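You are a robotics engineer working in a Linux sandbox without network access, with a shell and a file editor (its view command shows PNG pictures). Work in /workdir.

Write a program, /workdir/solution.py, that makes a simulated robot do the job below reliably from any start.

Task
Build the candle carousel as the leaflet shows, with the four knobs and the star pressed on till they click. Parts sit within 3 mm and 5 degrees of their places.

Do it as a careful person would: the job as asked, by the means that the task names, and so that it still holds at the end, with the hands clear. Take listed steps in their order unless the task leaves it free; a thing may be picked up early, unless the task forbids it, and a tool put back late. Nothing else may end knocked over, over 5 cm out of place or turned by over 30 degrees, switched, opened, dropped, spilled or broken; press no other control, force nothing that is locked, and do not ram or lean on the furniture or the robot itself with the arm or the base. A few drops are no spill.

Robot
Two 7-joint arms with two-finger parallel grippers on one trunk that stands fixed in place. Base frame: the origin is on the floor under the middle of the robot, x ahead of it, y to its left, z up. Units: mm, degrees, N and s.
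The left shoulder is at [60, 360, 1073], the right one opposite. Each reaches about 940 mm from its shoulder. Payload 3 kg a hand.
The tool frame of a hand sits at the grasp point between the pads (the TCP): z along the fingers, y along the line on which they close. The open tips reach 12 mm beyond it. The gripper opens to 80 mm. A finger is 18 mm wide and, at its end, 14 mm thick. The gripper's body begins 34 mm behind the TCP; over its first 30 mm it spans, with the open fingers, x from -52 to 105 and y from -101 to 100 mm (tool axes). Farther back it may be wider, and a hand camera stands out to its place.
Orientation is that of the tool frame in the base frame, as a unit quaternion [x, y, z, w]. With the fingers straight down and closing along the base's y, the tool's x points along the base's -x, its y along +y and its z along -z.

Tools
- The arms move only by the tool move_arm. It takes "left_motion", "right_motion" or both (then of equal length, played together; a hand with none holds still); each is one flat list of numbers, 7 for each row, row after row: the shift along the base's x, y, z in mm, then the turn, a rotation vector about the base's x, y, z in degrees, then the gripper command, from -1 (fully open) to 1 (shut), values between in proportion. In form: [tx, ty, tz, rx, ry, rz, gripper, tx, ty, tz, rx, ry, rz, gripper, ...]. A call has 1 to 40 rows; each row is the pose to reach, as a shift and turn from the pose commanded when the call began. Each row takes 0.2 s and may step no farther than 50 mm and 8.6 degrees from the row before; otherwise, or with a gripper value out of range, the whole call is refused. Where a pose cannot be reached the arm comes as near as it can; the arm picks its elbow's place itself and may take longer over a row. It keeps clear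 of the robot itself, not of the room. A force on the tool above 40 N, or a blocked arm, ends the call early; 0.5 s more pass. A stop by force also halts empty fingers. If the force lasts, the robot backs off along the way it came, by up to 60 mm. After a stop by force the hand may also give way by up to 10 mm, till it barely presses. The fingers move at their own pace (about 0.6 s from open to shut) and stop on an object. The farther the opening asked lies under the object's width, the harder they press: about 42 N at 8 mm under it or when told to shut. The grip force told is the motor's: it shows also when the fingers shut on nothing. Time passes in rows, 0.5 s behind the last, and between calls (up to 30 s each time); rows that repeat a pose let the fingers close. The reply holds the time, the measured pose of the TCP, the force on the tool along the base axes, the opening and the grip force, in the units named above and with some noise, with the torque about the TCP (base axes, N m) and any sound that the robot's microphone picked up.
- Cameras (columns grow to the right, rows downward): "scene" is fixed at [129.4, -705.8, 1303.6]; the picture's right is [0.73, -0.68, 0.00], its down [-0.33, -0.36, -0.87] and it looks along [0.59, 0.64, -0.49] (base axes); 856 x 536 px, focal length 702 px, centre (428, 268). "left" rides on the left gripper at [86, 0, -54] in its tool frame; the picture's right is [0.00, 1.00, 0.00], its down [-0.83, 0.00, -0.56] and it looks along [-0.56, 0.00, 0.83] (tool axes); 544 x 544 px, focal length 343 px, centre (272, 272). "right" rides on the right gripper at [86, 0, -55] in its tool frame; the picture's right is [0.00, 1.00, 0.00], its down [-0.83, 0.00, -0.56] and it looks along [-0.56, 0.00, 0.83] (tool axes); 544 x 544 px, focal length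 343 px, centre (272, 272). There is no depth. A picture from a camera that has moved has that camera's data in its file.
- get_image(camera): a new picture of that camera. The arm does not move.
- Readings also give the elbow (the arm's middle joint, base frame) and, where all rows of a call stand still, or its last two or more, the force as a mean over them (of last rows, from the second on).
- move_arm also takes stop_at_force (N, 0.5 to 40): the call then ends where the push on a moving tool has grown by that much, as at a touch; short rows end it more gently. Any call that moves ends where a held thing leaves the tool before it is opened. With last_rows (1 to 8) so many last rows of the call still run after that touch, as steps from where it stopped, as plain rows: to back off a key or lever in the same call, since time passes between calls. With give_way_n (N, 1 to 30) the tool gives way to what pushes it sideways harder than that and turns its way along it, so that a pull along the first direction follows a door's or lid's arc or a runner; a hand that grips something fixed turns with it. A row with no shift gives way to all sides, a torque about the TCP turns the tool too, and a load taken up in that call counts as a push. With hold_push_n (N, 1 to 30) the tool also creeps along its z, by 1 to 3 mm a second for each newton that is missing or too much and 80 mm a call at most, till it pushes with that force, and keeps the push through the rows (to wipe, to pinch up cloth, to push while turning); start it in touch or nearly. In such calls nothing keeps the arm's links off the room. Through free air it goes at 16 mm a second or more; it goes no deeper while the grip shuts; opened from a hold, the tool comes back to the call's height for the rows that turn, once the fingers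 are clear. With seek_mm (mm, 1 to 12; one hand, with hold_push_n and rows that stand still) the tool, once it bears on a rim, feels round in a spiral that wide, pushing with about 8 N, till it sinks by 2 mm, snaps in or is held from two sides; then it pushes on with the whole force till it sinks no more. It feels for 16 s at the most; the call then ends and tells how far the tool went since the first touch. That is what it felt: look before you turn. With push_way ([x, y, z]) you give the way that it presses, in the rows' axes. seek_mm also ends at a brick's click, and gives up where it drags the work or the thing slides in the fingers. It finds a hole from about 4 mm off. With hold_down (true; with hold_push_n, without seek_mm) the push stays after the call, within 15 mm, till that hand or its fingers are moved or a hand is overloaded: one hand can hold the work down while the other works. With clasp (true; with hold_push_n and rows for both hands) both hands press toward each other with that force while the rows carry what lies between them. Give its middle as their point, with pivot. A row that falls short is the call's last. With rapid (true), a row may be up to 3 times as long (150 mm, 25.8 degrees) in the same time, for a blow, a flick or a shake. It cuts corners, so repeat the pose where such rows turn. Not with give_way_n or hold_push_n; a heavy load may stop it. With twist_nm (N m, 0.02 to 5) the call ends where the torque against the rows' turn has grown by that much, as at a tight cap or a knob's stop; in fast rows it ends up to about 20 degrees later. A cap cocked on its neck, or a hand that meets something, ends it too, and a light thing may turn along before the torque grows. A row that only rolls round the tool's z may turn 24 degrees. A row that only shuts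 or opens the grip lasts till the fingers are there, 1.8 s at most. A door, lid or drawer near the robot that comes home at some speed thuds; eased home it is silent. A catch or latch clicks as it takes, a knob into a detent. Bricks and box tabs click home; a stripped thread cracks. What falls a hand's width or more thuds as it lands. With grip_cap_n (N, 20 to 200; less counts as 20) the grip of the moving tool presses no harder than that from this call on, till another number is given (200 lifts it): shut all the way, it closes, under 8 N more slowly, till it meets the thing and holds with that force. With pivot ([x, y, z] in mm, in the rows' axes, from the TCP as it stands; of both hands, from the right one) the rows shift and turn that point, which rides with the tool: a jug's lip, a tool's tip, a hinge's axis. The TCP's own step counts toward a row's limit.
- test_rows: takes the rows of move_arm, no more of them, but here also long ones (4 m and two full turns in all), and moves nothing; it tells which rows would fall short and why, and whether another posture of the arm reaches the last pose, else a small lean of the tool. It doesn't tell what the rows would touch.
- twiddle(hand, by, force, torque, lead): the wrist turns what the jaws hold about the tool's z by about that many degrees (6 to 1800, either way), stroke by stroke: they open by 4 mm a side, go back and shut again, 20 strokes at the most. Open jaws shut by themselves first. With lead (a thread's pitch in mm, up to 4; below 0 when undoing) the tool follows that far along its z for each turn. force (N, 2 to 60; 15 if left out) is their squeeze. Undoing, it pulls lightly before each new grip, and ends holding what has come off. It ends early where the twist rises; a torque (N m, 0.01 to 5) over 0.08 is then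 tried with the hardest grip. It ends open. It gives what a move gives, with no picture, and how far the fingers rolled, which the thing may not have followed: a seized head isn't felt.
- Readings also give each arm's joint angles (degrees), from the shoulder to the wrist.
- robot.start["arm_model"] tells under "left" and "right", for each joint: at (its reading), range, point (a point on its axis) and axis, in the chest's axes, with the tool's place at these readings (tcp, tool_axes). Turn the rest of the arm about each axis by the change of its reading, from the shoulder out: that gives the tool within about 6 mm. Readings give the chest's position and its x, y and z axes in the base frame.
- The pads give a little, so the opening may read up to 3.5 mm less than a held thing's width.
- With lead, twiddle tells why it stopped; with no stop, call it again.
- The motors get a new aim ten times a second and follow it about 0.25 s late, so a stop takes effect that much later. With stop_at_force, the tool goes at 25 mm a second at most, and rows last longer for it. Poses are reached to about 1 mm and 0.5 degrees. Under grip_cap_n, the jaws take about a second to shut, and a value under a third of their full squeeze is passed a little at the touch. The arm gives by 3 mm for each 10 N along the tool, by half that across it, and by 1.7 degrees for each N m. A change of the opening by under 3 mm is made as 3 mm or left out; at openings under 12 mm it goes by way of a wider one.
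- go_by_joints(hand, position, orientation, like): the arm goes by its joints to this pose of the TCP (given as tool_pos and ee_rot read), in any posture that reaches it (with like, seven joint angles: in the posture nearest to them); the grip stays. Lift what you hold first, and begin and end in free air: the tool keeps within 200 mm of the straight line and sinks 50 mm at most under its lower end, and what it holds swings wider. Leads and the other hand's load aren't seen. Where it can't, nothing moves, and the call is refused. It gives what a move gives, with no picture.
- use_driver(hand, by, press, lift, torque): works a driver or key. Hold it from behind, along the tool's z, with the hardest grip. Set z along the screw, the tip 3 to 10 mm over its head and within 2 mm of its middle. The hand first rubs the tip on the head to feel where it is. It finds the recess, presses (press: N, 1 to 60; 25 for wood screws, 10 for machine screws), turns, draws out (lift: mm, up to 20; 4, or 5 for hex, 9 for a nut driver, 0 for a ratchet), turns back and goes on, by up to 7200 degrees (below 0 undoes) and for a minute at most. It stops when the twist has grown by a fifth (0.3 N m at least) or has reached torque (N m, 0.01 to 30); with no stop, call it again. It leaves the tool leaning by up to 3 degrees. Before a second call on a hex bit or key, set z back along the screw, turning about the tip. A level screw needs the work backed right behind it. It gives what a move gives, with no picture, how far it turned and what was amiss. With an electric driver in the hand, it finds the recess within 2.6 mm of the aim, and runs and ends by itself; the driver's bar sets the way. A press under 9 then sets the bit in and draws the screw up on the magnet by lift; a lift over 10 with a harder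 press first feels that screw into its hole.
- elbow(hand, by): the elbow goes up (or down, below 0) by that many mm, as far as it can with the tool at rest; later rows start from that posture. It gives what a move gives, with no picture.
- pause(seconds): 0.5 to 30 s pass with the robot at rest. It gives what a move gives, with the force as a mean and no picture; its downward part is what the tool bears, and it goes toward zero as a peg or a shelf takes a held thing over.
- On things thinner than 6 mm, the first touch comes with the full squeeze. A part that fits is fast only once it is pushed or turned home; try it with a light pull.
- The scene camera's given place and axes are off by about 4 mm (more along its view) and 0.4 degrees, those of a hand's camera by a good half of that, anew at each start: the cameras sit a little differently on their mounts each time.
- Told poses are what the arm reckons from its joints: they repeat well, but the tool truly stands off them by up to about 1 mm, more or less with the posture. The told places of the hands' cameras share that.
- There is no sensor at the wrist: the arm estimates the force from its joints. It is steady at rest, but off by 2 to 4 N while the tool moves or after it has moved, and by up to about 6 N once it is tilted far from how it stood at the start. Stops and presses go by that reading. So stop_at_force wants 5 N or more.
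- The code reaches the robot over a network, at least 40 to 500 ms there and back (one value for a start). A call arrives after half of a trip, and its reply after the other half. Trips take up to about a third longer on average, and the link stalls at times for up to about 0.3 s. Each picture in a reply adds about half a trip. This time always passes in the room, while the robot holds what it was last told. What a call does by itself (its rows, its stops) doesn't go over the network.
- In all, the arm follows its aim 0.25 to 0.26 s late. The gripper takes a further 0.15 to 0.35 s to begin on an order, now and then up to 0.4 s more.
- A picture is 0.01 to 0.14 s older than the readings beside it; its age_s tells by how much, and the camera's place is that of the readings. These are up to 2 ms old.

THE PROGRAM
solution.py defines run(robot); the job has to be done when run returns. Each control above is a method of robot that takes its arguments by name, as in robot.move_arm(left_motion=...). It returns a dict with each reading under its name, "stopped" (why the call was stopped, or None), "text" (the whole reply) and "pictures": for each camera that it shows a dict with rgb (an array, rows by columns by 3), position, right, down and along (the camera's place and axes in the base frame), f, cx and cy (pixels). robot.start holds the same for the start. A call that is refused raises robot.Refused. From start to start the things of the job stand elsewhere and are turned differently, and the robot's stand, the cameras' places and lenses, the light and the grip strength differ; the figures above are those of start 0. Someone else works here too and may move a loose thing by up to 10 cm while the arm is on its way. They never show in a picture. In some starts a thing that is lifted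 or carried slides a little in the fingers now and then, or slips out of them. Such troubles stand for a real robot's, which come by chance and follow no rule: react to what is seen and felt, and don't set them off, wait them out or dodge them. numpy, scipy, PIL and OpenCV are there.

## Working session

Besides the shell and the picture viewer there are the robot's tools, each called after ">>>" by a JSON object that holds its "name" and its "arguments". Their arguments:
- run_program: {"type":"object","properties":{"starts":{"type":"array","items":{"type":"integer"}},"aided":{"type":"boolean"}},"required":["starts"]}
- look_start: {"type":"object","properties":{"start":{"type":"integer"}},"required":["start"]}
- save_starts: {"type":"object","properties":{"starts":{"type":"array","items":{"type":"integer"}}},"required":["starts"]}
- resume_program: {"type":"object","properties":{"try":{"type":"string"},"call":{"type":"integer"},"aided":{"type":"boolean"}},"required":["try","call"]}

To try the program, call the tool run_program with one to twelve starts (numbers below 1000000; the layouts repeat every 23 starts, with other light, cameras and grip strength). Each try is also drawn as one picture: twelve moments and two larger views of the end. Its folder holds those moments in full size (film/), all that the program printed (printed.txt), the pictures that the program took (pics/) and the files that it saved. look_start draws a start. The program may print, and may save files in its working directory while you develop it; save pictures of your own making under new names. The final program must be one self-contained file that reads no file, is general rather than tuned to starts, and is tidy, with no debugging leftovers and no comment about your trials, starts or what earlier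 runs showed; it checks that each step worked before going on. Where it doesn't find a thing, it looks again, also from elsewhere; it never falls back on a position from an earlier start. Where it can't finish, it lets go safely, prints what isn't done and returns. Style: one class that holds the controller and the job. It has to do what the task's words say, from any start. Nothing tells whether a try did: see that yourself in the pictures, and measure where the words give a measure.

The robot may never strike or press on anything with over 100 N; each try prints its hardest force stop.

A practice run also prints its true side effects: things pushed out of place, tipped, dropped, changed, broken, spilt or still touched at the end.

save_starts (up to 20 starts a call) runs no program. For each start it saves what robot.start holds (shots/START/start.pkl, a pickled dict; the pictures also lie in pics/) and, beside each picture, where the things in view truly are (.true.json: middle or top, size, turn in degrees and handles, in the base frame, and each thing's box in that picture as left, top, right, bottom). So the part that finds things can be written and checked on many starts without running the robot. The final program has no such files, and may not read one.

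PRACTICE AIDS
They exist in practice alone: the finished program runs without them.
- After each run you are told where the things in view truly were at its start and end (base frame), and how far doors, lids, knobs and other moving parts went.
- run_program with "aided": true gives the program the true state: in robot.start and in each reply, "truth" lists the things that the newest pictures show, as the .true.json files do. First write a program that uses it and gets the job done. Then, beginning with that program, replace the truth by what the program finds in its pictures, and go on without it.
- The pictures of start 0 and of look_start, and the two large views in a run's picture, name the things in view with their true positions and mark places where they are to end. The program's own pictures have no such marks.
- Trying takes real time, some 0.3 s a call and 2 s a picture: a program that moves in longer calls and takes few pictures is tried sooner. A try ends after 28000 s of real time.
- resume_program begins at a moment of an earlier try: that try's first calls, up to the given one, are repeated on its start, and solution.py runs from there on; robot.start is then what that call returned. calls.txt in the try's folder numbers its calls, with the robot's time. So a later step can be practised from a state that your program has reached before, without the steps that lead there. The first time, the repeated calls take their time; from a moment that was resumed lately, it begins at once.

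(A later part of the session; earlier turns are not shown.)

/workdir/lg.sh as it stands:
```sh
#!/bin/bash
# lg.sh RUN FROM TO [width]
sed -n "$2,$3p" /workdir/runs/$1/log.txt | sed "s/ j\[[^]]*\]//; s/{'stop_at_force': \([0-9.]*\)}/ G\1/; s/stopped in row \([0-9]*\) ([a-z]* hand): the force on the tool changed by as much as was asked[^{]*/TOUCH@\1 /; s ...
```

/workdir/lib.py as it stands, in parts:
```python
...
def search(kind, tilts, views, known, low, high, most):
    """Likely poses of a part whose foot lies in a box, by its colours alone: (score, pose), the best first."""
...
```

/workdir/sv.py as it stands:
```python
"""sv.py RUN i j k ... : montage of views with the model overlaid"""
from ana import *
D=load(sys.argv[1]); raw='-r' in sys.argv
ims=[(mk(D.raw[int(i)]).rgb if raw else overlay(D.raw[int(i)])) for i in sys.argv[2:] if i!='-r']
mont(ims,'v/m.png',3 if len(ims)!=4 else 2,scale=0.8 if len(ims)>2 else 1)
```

```bash
cd /workdir && cat > t54.py <<'E'
import re,glob,sys,numpy as np,collections
S=collections.defaultdict(list)
for f in sorted(sum((glob.glob('runs/%s_*/log.txt'%p) for p in sys.argv[1:]),[])):
    L=open(f).read().split('\n'); kind=None
    for i,l in enumerate(L):
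        m=re.match(r' *> pick (\w+)\(',l)
        if m: kind=m[1]
        if re.match(r' *> insert',l):
            j=i+1
            while j<len(L) and not re.match(r' *(> let_go|!!)',L[j]): j+=1
            B=L[i:j]; v=[re.search(r't([\d.]+) az(-?\d+) yaw(-?[\d.]+)',b) for b in B if '    view' in b]
            if not v: continue
            k=[n for n,b in enumerate(B) if '< measure_seat' in b]
            if not k: continue
            mv=[(np.array(eval(re.search(r'-> (\[.*?\])',b)[1])),np.array(eval(re.search(r' F(\[.*?\])',b)[1])),'seek_mm' in b) for b in B[k[0]:(k[1] if len(k)>1 else None)] if b.startswith('  #') and '->' in b]
            if len(mv)<2: continue
            a=np.radians(float(v[0][3])); x=np.array([np.cos(a),np.sin(a),0]); y=np.cross([0,0,1],x); seek=[m for m in mv if m[2]]
            d=(seek[0][0] if seek else mv[-1][0])-mv[1][0]
            S[kind].append((len(k),len(seek)>0,d@x,d@y,(mv[-1][1]-mv[0][1])@x,f[5:16]))
for k,r in S.items():
    print(k,len(r),'retries',sum(x[0]>1 for x in r),'seeks',sum(x[1] for x in r),'Fx %.1f'%np.mean([x[4] for x in r if not x[1]] or [0]),' '.join('(%.1f %.1f)'%x[2:4] for x in r if x[1]))
E
python t54.py 014 015 021
```

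```text
spindle 21 retries 0 seeks 1 Fx 0.6 (2.1 0.7)
turntable 21 retries 0 seeks 0 Fx 0.3 
tree 59 retries 0 seeks 25 Fx 0.5 (-0.1 0.5) (-1.4 -2.2) (-1.7 -2.3) (-2.5 -4.6) (-0.7 -1.1) (-2.0 -0.9) (0.1 3.3) (-0.1 -0.2) (-2.6 -2.7) (-1.8 -1.1) (-2.1 1.5) (-0.1 -2.1) (4.4 2.9) (0.5 0.6) (2.6 -3.4) (-2.5 3.6) (-0.5 0.2) (0.6 -1.9) (-0.7 -1.9) (3.7 -4.0) (-0.4 -0.2) (3.6 0.6) (-2.3 1.4) (0.4 0.1) (0.2 0.3)
candle 77 retries 0 seeks 7 Fx -0.1 (-0.6 0.2) (0.4 0.0) (-0.1 0.0) (-1.8 -0.9) (-3.6 -0.7) (-2.6 -0.6) (-4.5 -0.7)
pillar 77 retries 0 seeks 5 Fx -0.3 (1.2 0.3) (-0.2 -0.5) (-0.3 -0.5) (-0.4 -0.7) (0.5 -0.1)
brace 17 retries 0 seeks 0 Fx -0.1 
knob 70 retries 3 seeks 5 Fx -0.1 (-0.7 0.7) (0.5 0.2) (0.8 -1.2) (0.7 -0.4) (-1.3 -0.5)
fan 16 retries 0 seeks 3 Fx 0.1 (1.1 -3.1) (0.6 -3.0) (-2.2 -0.0)
star 12 retries 0 seeks 4 Fx 0.2 (-2.2 -0.4) (-3.1 2.9) (12.1 -2.1) (13.1 -1.1)
```

```bash
cd /workdir && ./lg.sh 021_start45 405 434 130 | grep "fit measure_held\|#\|let_go\|fit stands"; cat > t55.py <<'E'
import re,glob,sys,numpy as np,collections
S=collections.defaultdict(list); T=collections.defaultdict(list)
for f in sorted(sum((glob.glob('runs/%s_*/log.txt'%p) for p in sys.argv[1:]),[])):
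    L=open(f).read().split('\n'); z=None
    for i,l in enumerate(L):
        m=re.match(r' *< let_go \(\S+ \S+ (\S+) ',l)
        if m: z=float(m[1])
        m=re.match(r'  > check_seat (\w+)\(\S+ \S+ (\S+) .* \.  \[',l)
        if m and z:
            S[m[1]].append(z-float(m[2])); z=None
            q=re.search(r'fit stands_at (\S+)/\S+ .* t([\d.]+) ',L[i+2]); h=re.search(r'< stands_at (\S+)',L[i+3])
            if q and h: T[m[1]].append((float(h[1]),float(q[2]),float(q[1])))
for k,r in S.items(): print(k,len(r),'felt',np.percentile(r,[0,10,50,90,95,100]).round(1),'seen h',np.percentile(np.array(T[k])[:,0],[0,10,50,90,100]).round(1),'lean',np.percentile(np.array(T[k])[:,1],[50,90,100]).round(1))
E
python t55.py 014 015 021
```

```text
  #174 490s l n13 d(17.4 182.7 90.9) -> [722.3, 120.6, 908.9] F[1.5, 0.0, 1.2] w13.6  
  #175 493s l n12 d(-0.1 -0.4 -57.2) G7.0 -> [722.5, 119.8, 851.7] F[0.7, 1.1, -0.2] w13.6  
     fit measure_held 0.70/356 (725.8 117.7 799.8 | t4.7 az146 yaw-28.1) d[-5.5  2.6  0.9]
  #177 496s l n4 d(-0.9 0.4 -17.7) G7.0 -> [721.2, 119.6, 834.3] F[1.0, 1.2, 0.3] w13.6  
  #178 499s l n21 d(0.4 0.6 -25.3) G7.0 -> [722.2, 120.3, 824.0] F[0.9, 1.2, 0.3] w13.3 TOUCH@12 
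  #179 508s l n2 d(0.0 0.0 0.0){'hold_push_n': 12, 'push_way': [0, 0, -1], 'seek_mm': 4} -> [724.8, 119.6, 813.0] F[2.0, 1.7, 1.2]
  #180 510s l n20 d(0.0 0.0 -23.0) G11.8 -> [724.7, 119.5, 812.7] F[1.8, 1.4, 0.2] w12.9 TOUCH@7 
  #181 512s l n3 d(0.0 0.0 0.0) -> [724.6, 119.5, 812.7] F[2.2, 1.3, 0.4] w30.1  
  < let_go (724.6 119.2 760.7 | t0.7 az112 yaw-27.6)
  #182 514s l n5 d(0.0 0.0 45.0) -> [725.0, 119.2, 857.4] F[0.5, 1.2, -0.4] w30.1  
     fit stands_at 0.84/219 (723.9 119.0 762.3 | t2.4 az-8 yaw-27.6) d[ 3.1 -1.6  1.3]
spindle 21 felt [-0.7  0.   0.7  1.2  1.3  1.4] seen h [-2.4 -2.2 -0.8  3.5  4.8] lean [0.7 1.1 1.3]
turntable 21 felt [-3.9 -3.6 -2.8 -2.4 -2.3 -2. ] seen h [-1.6 -1.3 -0.7 -0.2  0.4] lean [0.2 0.4 0.5]
tree 59 felt [-6.8 -5.1 -3.2 -1.7 -1.4 -0.7] seen h [-1.6 -1.3 -1.1 -0.   0.1] lean [3.9 4.4 4.9]
candle 77 felt [-2.6 -0.9 -0.1  0.4  0.6  7.8] seen h [-2.2 -1.5  1.3  3.4  5.9] lean [0.8 1.8 3.5]
pillar 77 felt [-2.6 -1.2 -0.3  0.5  0.7  8.7] seen h [-2.9 -1.9 -1.   0.1  1.7] lean [0.2 0.5 0.6]
brace 17 felt [-0.2 -0.   0.4  1.1  1.5  1.7] seen h [-0.7 -0.2  0.2  0.9  1.8] lean [0.3 0.4 0.5]
knob 67 felt [-3.7 -1.9 -0.8  0.8  1.7  4.1] seen h [-0.5  0.1  1.   3.1  6.3] lean [0.5 1.  1.3]
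fan 16 felt [-0.1  0.2  1.1  1.7  7.5 24.7] seen h [0.1 0.6 1.2 1.7 2.3] lean [0.8 1.2 1.4]
star 12 felt [-19.  -17.1  -0.4   1.9   3.9   6.2] seen h [-4.  -3.3 -1.1 -0.1  0.2] lean [0.6 1.1 1.3]
```

```bash
cd /workdir && n=$(grep -n "!! seat_part" runs/021_start27/log.txt | head -1 | cut -d: -f1); m=$(head -$n runs/021_start27/log.txt | grep -n "> pick" | tail -1 | cut -d: -f1); sed -n "${m}p" runs/021_start27/log.txt | cut -c1-220; ./lg.sh 021_start27 $((m+1)) $n 140 | grep -v 'follow_base\|< measure_held\|stock'; sed -n "$n,$((n+190))p" runs/021_start27/log.txt | grep "stock pillar\|!!\|> pick\|< stands_at\|check_seat" | cut -c1-200
```

```text
 > pick pillar(824.3 -109.9 749.7 | t0.1 az-10 yaw0.0) move[0.7 arm1 seat1 open34 pick(824.4 -109.9 857.2 | t162.0 az45 yaw-135.0) put(743.3 101.0 867.5 | t162.0 az6 yaw-174.0)]  [806]
  #237 660s r n18 d(11.4 -6.7 9.2) -> [824.6, -109.8, 888.4] F[-0.4, 0.7, 1.4] w33.7  
    view 68 (824.3 -109.7 888.6 | t161.9 az45 yaw-135.1)
  #239 664s r n14 d(-0.0 -0.2 -31.2) G6 -> [823.8, -110.2, 857.4] F[0.0, -1.0, 2.7] w33.7  
  #240 666s r n3 d(0.0 0.0 0.0) -> [823.9, -110.2, 857.6] F[0.8, -0.4, 2.6] w16.7  
     fit pick 0.59/868 (824.2 -110.3 749.7 | t0.1 az19 yaw-0.0) d[-0.1 -0.4 -0. ]
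  #241 668s r n6 d(0.0 0.0 22.0) -> [824.5, -110.5, 879.2] F[0.5, -0.9, -1.0] w16.7  
 > seat_part right [818]
  > insert right [818]
  #242 672s r n14 d(-81.2 211.5 39.1) -> [742.8, 101.2, 918.0] F[-0.3, -1.7, -0.2] w16.7  
  #243 673s r n2 d(0.5 -0.2 -8.1) G7.0 -> [743.4, 101.2, 910.2] F[-0.2, 0.3, 0.7] w16.7  
    view 69 (743.1 101.3 910.2 | t162.1 az7 yaw-174.1)
     fit measure_held 0.56/937 (743.4 101.6 802.8 | t0.4 az-153 yaw6.0) d[ 0.5 -0.2  0.4]
   < measure_seat (742.3 100.8 760.0 | t0.0 az0 yaw-99.0)
  #245 676s r n5 d(-0.7 -0.4 -21.7) G7.0 -> [743.3, 101.0, 888.2] F[0.5, -2.0, 1.1] w16.7  
  #246 682s r n21 d(-0.6 -0.2 -24.7) G7.0 -> [743.1, 100.4, 868.0] F[0.4, 0.4, 1.5] w16.7 TOUCH@21 
   > push right 13  [837]
  #247 684s r n20 d(0.0 0.0 -23.0) G11.5 -> [743.4, 100.9, 867.8] F[1.0, -0.4, 0.9] w16.7 TOUCH@8 
  #248 686s r n3 d(0.0 0.0 0.0) -> [743.4, 100.9, 867.8] F[1.1, -0.5, 1.1] w33.7  
  < let_go (742.3 100.9 760.4 | t0.4 az-3 yaw6.4)
  #249 688s r n5 d(0.0 0.0 45.0) -> [742.9, 100.5, 912.6] F[0.3, -0.3, 0.1] w33.7  
    view 70 (742.4 100.4 912.8 | t162.8 az7 yaw-173.6)
  > check_seat pillar(758.2 109.1 760.0 | t0.0 az0 yaw5.6) .  [855]
   > stands_at pillar(758.2 109.1 760.0 | t0.0 az0 yaw5.6) .  [855]
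     fit stands_at 0.18/622 (755.8 106.0 759.2 | t1.6 az-21 yaw5.6) d[-2.4 -3.2 -0.8]
  #251 695s r n28 d(-292.9 -550.5 137.4) -> [449.7, -449.8, 1050.1] F[-0.1, 0.5, 0.3] w33.7  
  #252 697s r n1 d(0.0 0.0 0.0){'hand': 'right', 'position': [450.0, -450.0, 1050.0], 'orientation': [0, 1, 0, 0], 'like': [0, -25, 0, 147, 
  #253 702s l n21 d(304.6 -327.8 -162.1) -> [754.8, 122.1, 887.8] F[0.3, -0.1, 1.4] w80.0  
    view 71 (754.8 122.4 888.0 | t168.1 az-76 yaw105.0)
  #255 707s l n18 d(3.4 -13.0 1.2) -> [758.2, 109.0, 888.5] F[-0.2, 1.3, 0.2] w80.0  
    view 72 (758.1 109.3 888.3 | t179.9 az105 yaw179.9)
   > stands_at pillar(758.2 109.1 760.0 | t0.0 az0 yaw5.6) .  [874]
     fit stands_at 0.20/1581 (768.8 104.1 761.2 | t7.1 az133 yaw5.8) d[10.6 -5.1  1.2]
  < check_seat False
!! seat_part: RuntimeError('the pillar is not in its seat')
!! seat_part: RuntimeError('the pillar is not in its seat')
!! advance: RuntimeError('the pillar is not in its seat')
 > check_seat pillar(769.9 101.9 760.6 | t0.1 az20 yaw-104.1)  [918]
 < check_seat False
 > check_seat pillar(769.8 101.8 759.6 | t0.2 az15 yaw-104.1)  [1028]
 < check_seat False
   stock pillar(883.8 -109.9 752.2 | t0.1 az110 yaw-0.0) seat None
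   stock pillar(824.7 -164.0 745.5 | t0.7 az-139 yaw-0.0) seat None
   stock pillar(884.4 -164.9 751.9 | t0.3 az156 yaw0.0) seat None
 > pick pillar(824.4 -164.9 749.7 | t0.2 az31 yaw0.0) move[3.3 arm1 seat1 open34 pick(824.7 -164.8 857.2 | t162.2 az30 yaw-150.0) put(770.1 101.9 867.1 | t162.1 az61 yaw-119.2)]  [1114]
  > check_seat pillar(768.6 102.0 760.0 | t0.0 az-90 yaw60.6) .  [1160]
   < stands_at -1.0335357813507926
  < check_seat True
 > pick pillar(883.9 -165.2 749.9 | t0.3 az28 yaw-0.0) move[1.0 arm1 seat2 open34 pick(884.4 -165.0 858.0 | t155.3 az15 yaw-165.0) put(671.5 126.1 868.1 | t155.0 az1 yaw-178.9)]  [1168]
  > check_seat pillar(672.3 125.8 760.0 | t0.0 az0 yaw0.9) .  [1212]
   < stands_at -0.786685455536599
  < check_seat True
 > pick pillar(884.5 -109.9 749.6 | t0.4 az21 yaw-0.0) move[1.4 arm1 seat0 open34 pick(885.3 -109.6 858.1 | t146.4 az15 yaw-165.0) put(744.8 4.4 868.5 | t146.0 az46 yaw-134.1)]  [1219]
```

```bash
cd /workdir && python sv.py 021_start27 69 70 71 72 -r; sed -n "$(grep -n '!! seat_part' runs/021_start27/log.txt | head -1 | cut -d: -f1),1300p" runs/021_start27/log.txt | grep "stock base\|stock pillar\|!! adv\|> pick pillar\|> check_seat pillar\|< check_seat" | cut -c1-120 | head -30
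```

```text
!! advance: RuntimeError('the pillar is not in its seat')
 > check_seat pillar(769.9 101.9 760.6 | t0.1 az20 yaw-104.1)  [918]
 < check_seat False
 > check_seat pillar(769.8 101.8 759.6 | t0.2 az15 yaw-104.1)  [1028]
 < check_seat False
   stock base(709.0 65.5 739.8 | t0.2 az15 yaw-104.1) seat 0
   stock pillar(883.8 -109.9 752.2 | t0.1 az110 yaw-0.0) seat None
   stock pillar(824.7 -164.0 745.5 | t0.7 az-139 yaw-0.0) seat None
   stock pillar(884.4 -164.9 751.9 | t0.3 az156 yaw0.0) seat None
 > pick pillar(824.4 -164.9 749.7 | t0.2 az31 yaw0.0) move[3.3 arm1 seat1 open34 pick(824.7 -164.8 857.2 | t162.2 az30 y
  > check_seat pillar(768.6 102.0 760.0 | t0.0 az-90 yaw60.6) .  [1160]
  < check_seat True
 > pick pillar(883.9 -165.2 749.9 | t0.3 az28 yaw-0.0) move[1.0 arm1 seat2 open34 pick(884.4 -165.0 858.0 | t155.3 az15 
  > check_seat pillar(672.3 125.8 760.0 | t0.0 az0 yaw0.9) .  [1212]
  < check_seat True
 > pick pillar(884.5 -109.9 749.6 | t0.4 az21 yaw-0.0) move[1.4 arm1 seat0 open34 pick(885.3 -109.6 858.1 | t146.4 az15 
  > check_seat pillar(744.5 5.5 760.0 | t0.0 az0 yaw46.2) .  [1300]
  < check_seat True
!! advance: RuntimeError('a pillar cannot be found')
   stock base(709.2 65.1 741.1 | t0.1 az-8 yaw-104.1) seat 0
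   stock pillar(769.9 101.5 761.0 | t0.1 az-8 yaw60.4) seat 1
   stock pillar(672.9 125.8 761.1 | t0.1 az-8 yaw1.0) seat 2
   stock pillar(745.5 4.5 761.0 | t0.1 az-8 yaw45.8) seat 0
   stock pillar(799.1 124.2 749.6 | t85.0 az122 yaw-147.7) seat None
 > pick pillar(799.2 125.0 747.8 | t85.1 az123 yaw-147.4) move[2.2 arm0 seat3 open34 pick(744.8 209.7 764.9 | t146.0 az-
  > check_seat pillar(647.7 27.8 760.0 | t0.0 az142 yaw166.0) .  [1447]
  < check_seat True
  < check_seat True
  < check_seat True
  < check_seat True
```

View /workdir/v/m.png

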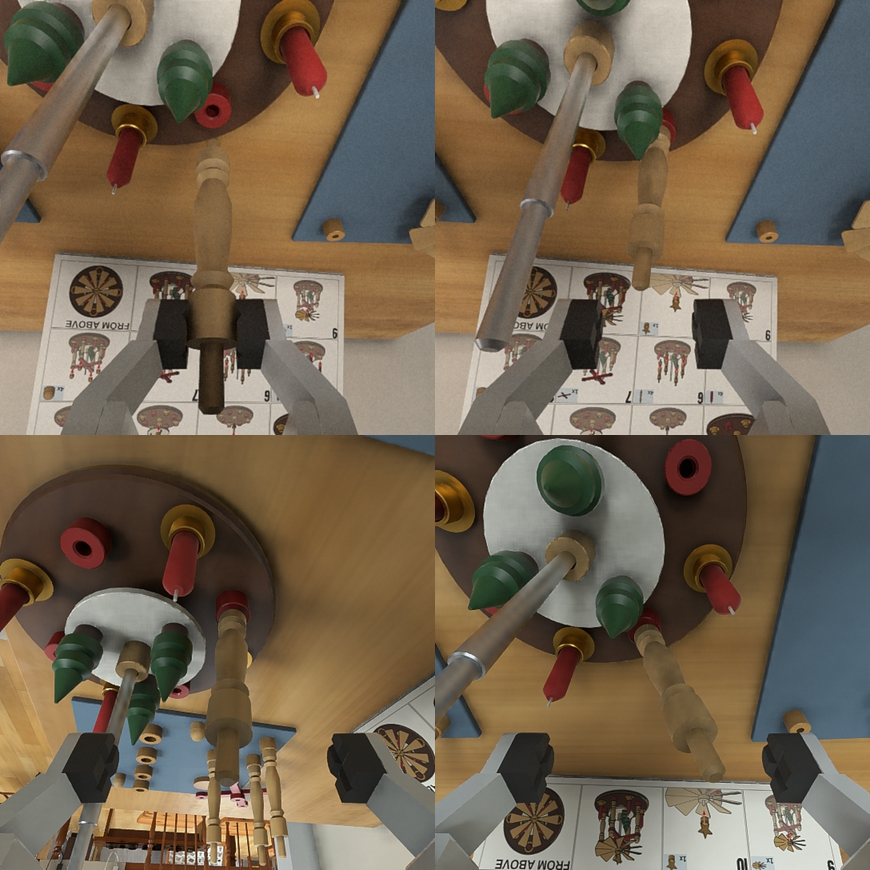

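```bash
cd /workdir && wc -l src/*.py && cat build.py && cat harness.py && nproc && free -g
```

```text
   78 src/a_head.py
  145 src/b_shapes.py
  170 src/c_parts.py
  172 src/d_vision.py
  206 src/e_search.py
  340 src/f_room.py
  620 src/g_job.py
 1731 total
import glob
def text(skip=()): return ''.join(open(f).read() for f in sorted(glob.glob('/workdir/src/*.py')) if not any(k in f for k in skip))
if __name__=='__main__':
    t=text(); open('/workdir/lib.py','w').write(t)
"""dev wrapper: logs calls, fits and views of lib.Carousel"""
import os
os.environ['OMP_NUM_THREADS']='1'; os.environ['OPENBLAS_NUM_THREADS']='1'
import sys, gzip, json, pickle, time, traceback, shutil, importlib.util
import numpy as np, cv2
cv2.setNumThreads(1)
MAXH=int(open('/workdir/maxh.txt').read())
def load():
    shutil.copy('/workdir/lib.py','lib_used.py')
    sp=importlib.util.spec_from_file_location('lib','lib_used.py'); m=importlib.util.module_from_spec(sp); sys.modules['lib']=m; sp.loader.exec_module(m); return m
def ps(L,p): return '(%.1f %.1f %.1f | t%.1f az%.0f yaw%.1f)'%(*p[:3,3],L.angle(p[:3,2],L.UP),L.heading(p[:3,2]),L.heading(p[:3,0]))
class Spy:
    def __init__(s,robot,log,L): s.r=robot; s.start=robot.start; s.Refused=robot.Refused; s.log=log; s.n=0; s.truth=None; s.L=L
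    def __getattr__(s,name):
        f=getattr(s.r,name)
        def call(**kw):
            s.n+=1
            try: r=f(**kw)
            except s.r.Refused as e: s.log('  #%d REFUSED %s %s'%(s.n,name,e)); raise
            if name=='get_image': s.truth=r.get('truth'); return r
            pass
            h='left' if 'left_motion' in kw or kw.get('hand')=='left' else 'right'
            if h+'_tool_pos' not in r: s.log('  #%d %s %s'%(s.n,name,r['text'])); return r
            std=('tool_pos','ee_rot','_force','torque','width','angles','elbow',"z of",'position','axes','mean force')
            ex={k:v for k,v in r.items() if not k.endswith(std) and not k.startswith('stop') and k not in('text','time_s','truth','pictures')}
            m=kw.get(h+'_motion',[0]*7); o={k:v for k,v in kw.items() if not k.endswith('_motion')}
            s.log('  #%d %.0fs %s n%d d(%.1f %.1f %.1f)%s -> %s F%s w%.1f j%s %s %s'%(s.n,r['time_s'],h[0],len(m)//7,*m[-7:-4],o or '',r[h+'_tool_pos'],r[h+'_force'],r[h+'_grip_width'],[round(a) for a in r[h+'_joint angles']],r['stopped'] or '',ex or ''))
            return r
        return call
def make(robot):
    L=load(); out=open('log.txt','w'); t0=time.time(); stack=[]
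    def log(t): out.write(t+'\n'); out.flush()
    spy=Spy(robot,log,L); C=L.Carousel; dump=open('views.pkl','wb'); count=[0]; hitches=[0]; fits=[]
    def short(a):
        if isinstance(a,np.ndarray): return ps(L,a) if a.shape==(4,4) else str(np.round(a,1))
        if hasattr(a,'name'): return a.name
        if hasattr(a,'kind'): return a.kind+ps(L,a.pose)
        if hasattr(a,'style'): return 'move[%.1f arm%d seat%s open%d pick%s put%s]'%(a.cost,a.arm,a.seat,a.style.opening,ps(L,a.start@a.style.grasp),ps(L,a.goal@a.style.grasp))
        if hasattr(a,'cost'): return 'nomove'
        if isinstance(a,(str,int,float,bool,np.bool_)) or a is None: return str(a)
        return '.'
    def wrap(name):
        f=getattr(C,name)
        def g(self,*a,**k):
            if name=='advance':
                os.makedirs('states',exist_ok=True); log('STATE call %d'%spy.n)
                with gzip.open('states/%d.pkl'%spy.n,'wb',1) as f_: pickle.dump(dict({k:v for k,v in vars(self).items() if k not in('robot','log','reading','holders','take_stock')},holders=[([k for k in L.PARTS if L.PARTS[k].holder is s][0],p) for s,p in self.holders],reading={k:v for k,v in self.reading.items() if k not in('pictures','truth')}),f_)
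            log('%s> %s %s  [%.0f]'%(' '*len(stack),name,' '.join(map(short,a)),time.time()-t0)); stack.append(name)
            if name=='free_hands':
                hitches[0]+=1
                if hitches[0]>MAXH+1: raise KeyError('too many hitches')
            n0=len(fits)
            try: r=f(self,*a,**k)
            except Exception as e:
                log('!! %s: %r'%(name,e))
                if not isinstance(e,RuntimeError): log(traceback.format_exc())
                raise
            finally:
                stack.pop()
                if name=='follow_base' and fits: log(fits[-1][1])
                elif name in('measure_held','stands_at','follow_turntable','measure_seat') and fits: log(max(fits)[1])
                elif name in('pick',) and fits:
                    log(fits[0][1])
                    if fits[1:]: log(max(fits[1:])[1])
                del fits[:]
            if name=='take_stock':
                for t in self.things: log('   stock %s seat %s'%(short(t),t.seat))
                pickle.dump(('stock',[(t.kind,t.pose,t.seat) for t in self.things],self.ground),dump)
            elif name=='inspect': log('   = '+short(a[0]))
            elif r is not None and not hasattr(r,'name') and short(r)!='.': log('%s< %s %s'%(' '*len(stack),name,short(r)))
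            return r
        setattr(C,name,g)
    for n in ('take_stock','inspect','measure_held','follow_base','measure_seat','stands_at','check_seat','press_on_top','seat_part','push','free_hands','clear_lane','working_place','pick','set_down','insert','press','plan_for','advance','draw_base_near','recover','let_go','look_at','clear_way','shove','follow_turntable'):
        if hasattr(C,n): wrap(n)
    fit=L.fit
    def fit2(shape,start,views,*a,**k):
        r=fit(shape,start,views,*a,**k)
        if sys._getframe(1).f_code.co_name in('follow_base','measure_held','measure_seat','stands_at','pick','<genexpr>') and stack and stack[-1] in('measure_held','measure_seat','stands_at','pick','follow_base','follow_turntable'):
            fits.append((r.score,'     fit %s %.2f/%.0f %s d%s'%(stack[-1],r.share,r.seen,ps(L,r.pose),np.round(r.pose[:3,3]-start[:3,3],1))))
        return r
    L.fit=fit2
    vo=C.view_of; seen=set()
    def view_of(self,hand,pic):
        v=vo(self,hand,pic)
        if hand.balance:
            pickle.dump(('view',dict(i=count[0],call=spy.n,hand=hand.name,png=cv2.imencode('.png',v.rgb)[1],pic={k:x for k,x in pic.items() if k!='rgb'},pose=v.pose,tool=v.tool,w=self.width(hand),balance=hand.balance,stack=list(stack),truth=spy.truth,
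                things=[(t.kind,t.pose,t.seat) for t in self.things],held=hand.held and (hand.held.kind,hand.held.pose))),dump); dump.flush()
            if 'take_stock' not in stack:
                log('    view %d %s'%(count[0],ps(L,v.tool)))
            count[0]+=1
        return v
    C.view_of=view_of
    if robot.start.get('time_s',0)>1:
        run_,call=json.load(open('/workdir/resume.json')); c=C.__new__(C); vars(c).update(pickle.load(gzip.open('/workdir/runs/%s/states/%d.pkl'%(run_,call)))); c.robot=spy; spy.n=call
        c.holders=[(L.PARTS[k].holder,p) for k,p in c.holders]; ts=c.take_stock; first=[1]
        c.take_stock=lambda: first.pop() if first else ts(); c.unchecked=c.unchecked or []; c.snapped=False; c.resumed=True; c.tried=[]
    else: c=C(spy)
    c.log=log
    return L,c
def run(robot):
    L,c=make(robot)
    try:
        if getattr(c,'resumed',0) and os.path.exists('/workdir/exp.py'):
            g={}; exec(open('/workdir/exp.py').read(),dict(vars(L),ps=lambda p:ps(L,p)),g); g['experiment'](c)
        else: c.build()
    except Exception: c.log(traceback.format_exc()); print(traceback.format_exc()[-90:])
def scout(robot):
    """survey, then close looks at the small parts"""
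    L,c=make(robot); c.take_stock()
    for t in c.all_of('knob')+c.all_of('star')+[t for t in c.all_of('tree') if t.pose[2,2]<0.7]:
        try: c.inspect(t)
        except RuntimeError as e: pass
full=run
def run(robot):
    s=int(os.getcwd().split('start')[-1].split('/')[0]) if 'start' in os.getcwd() else 0
    try: (scout if 2300<=s<2323 else full)(robot)
    except Exception: print(traceback.format_exc()[-600:])
2
               total        used        free      shared  buff/cache   available
Mem:               3           0           3           0           0           3
Swap:              0           0           0
```

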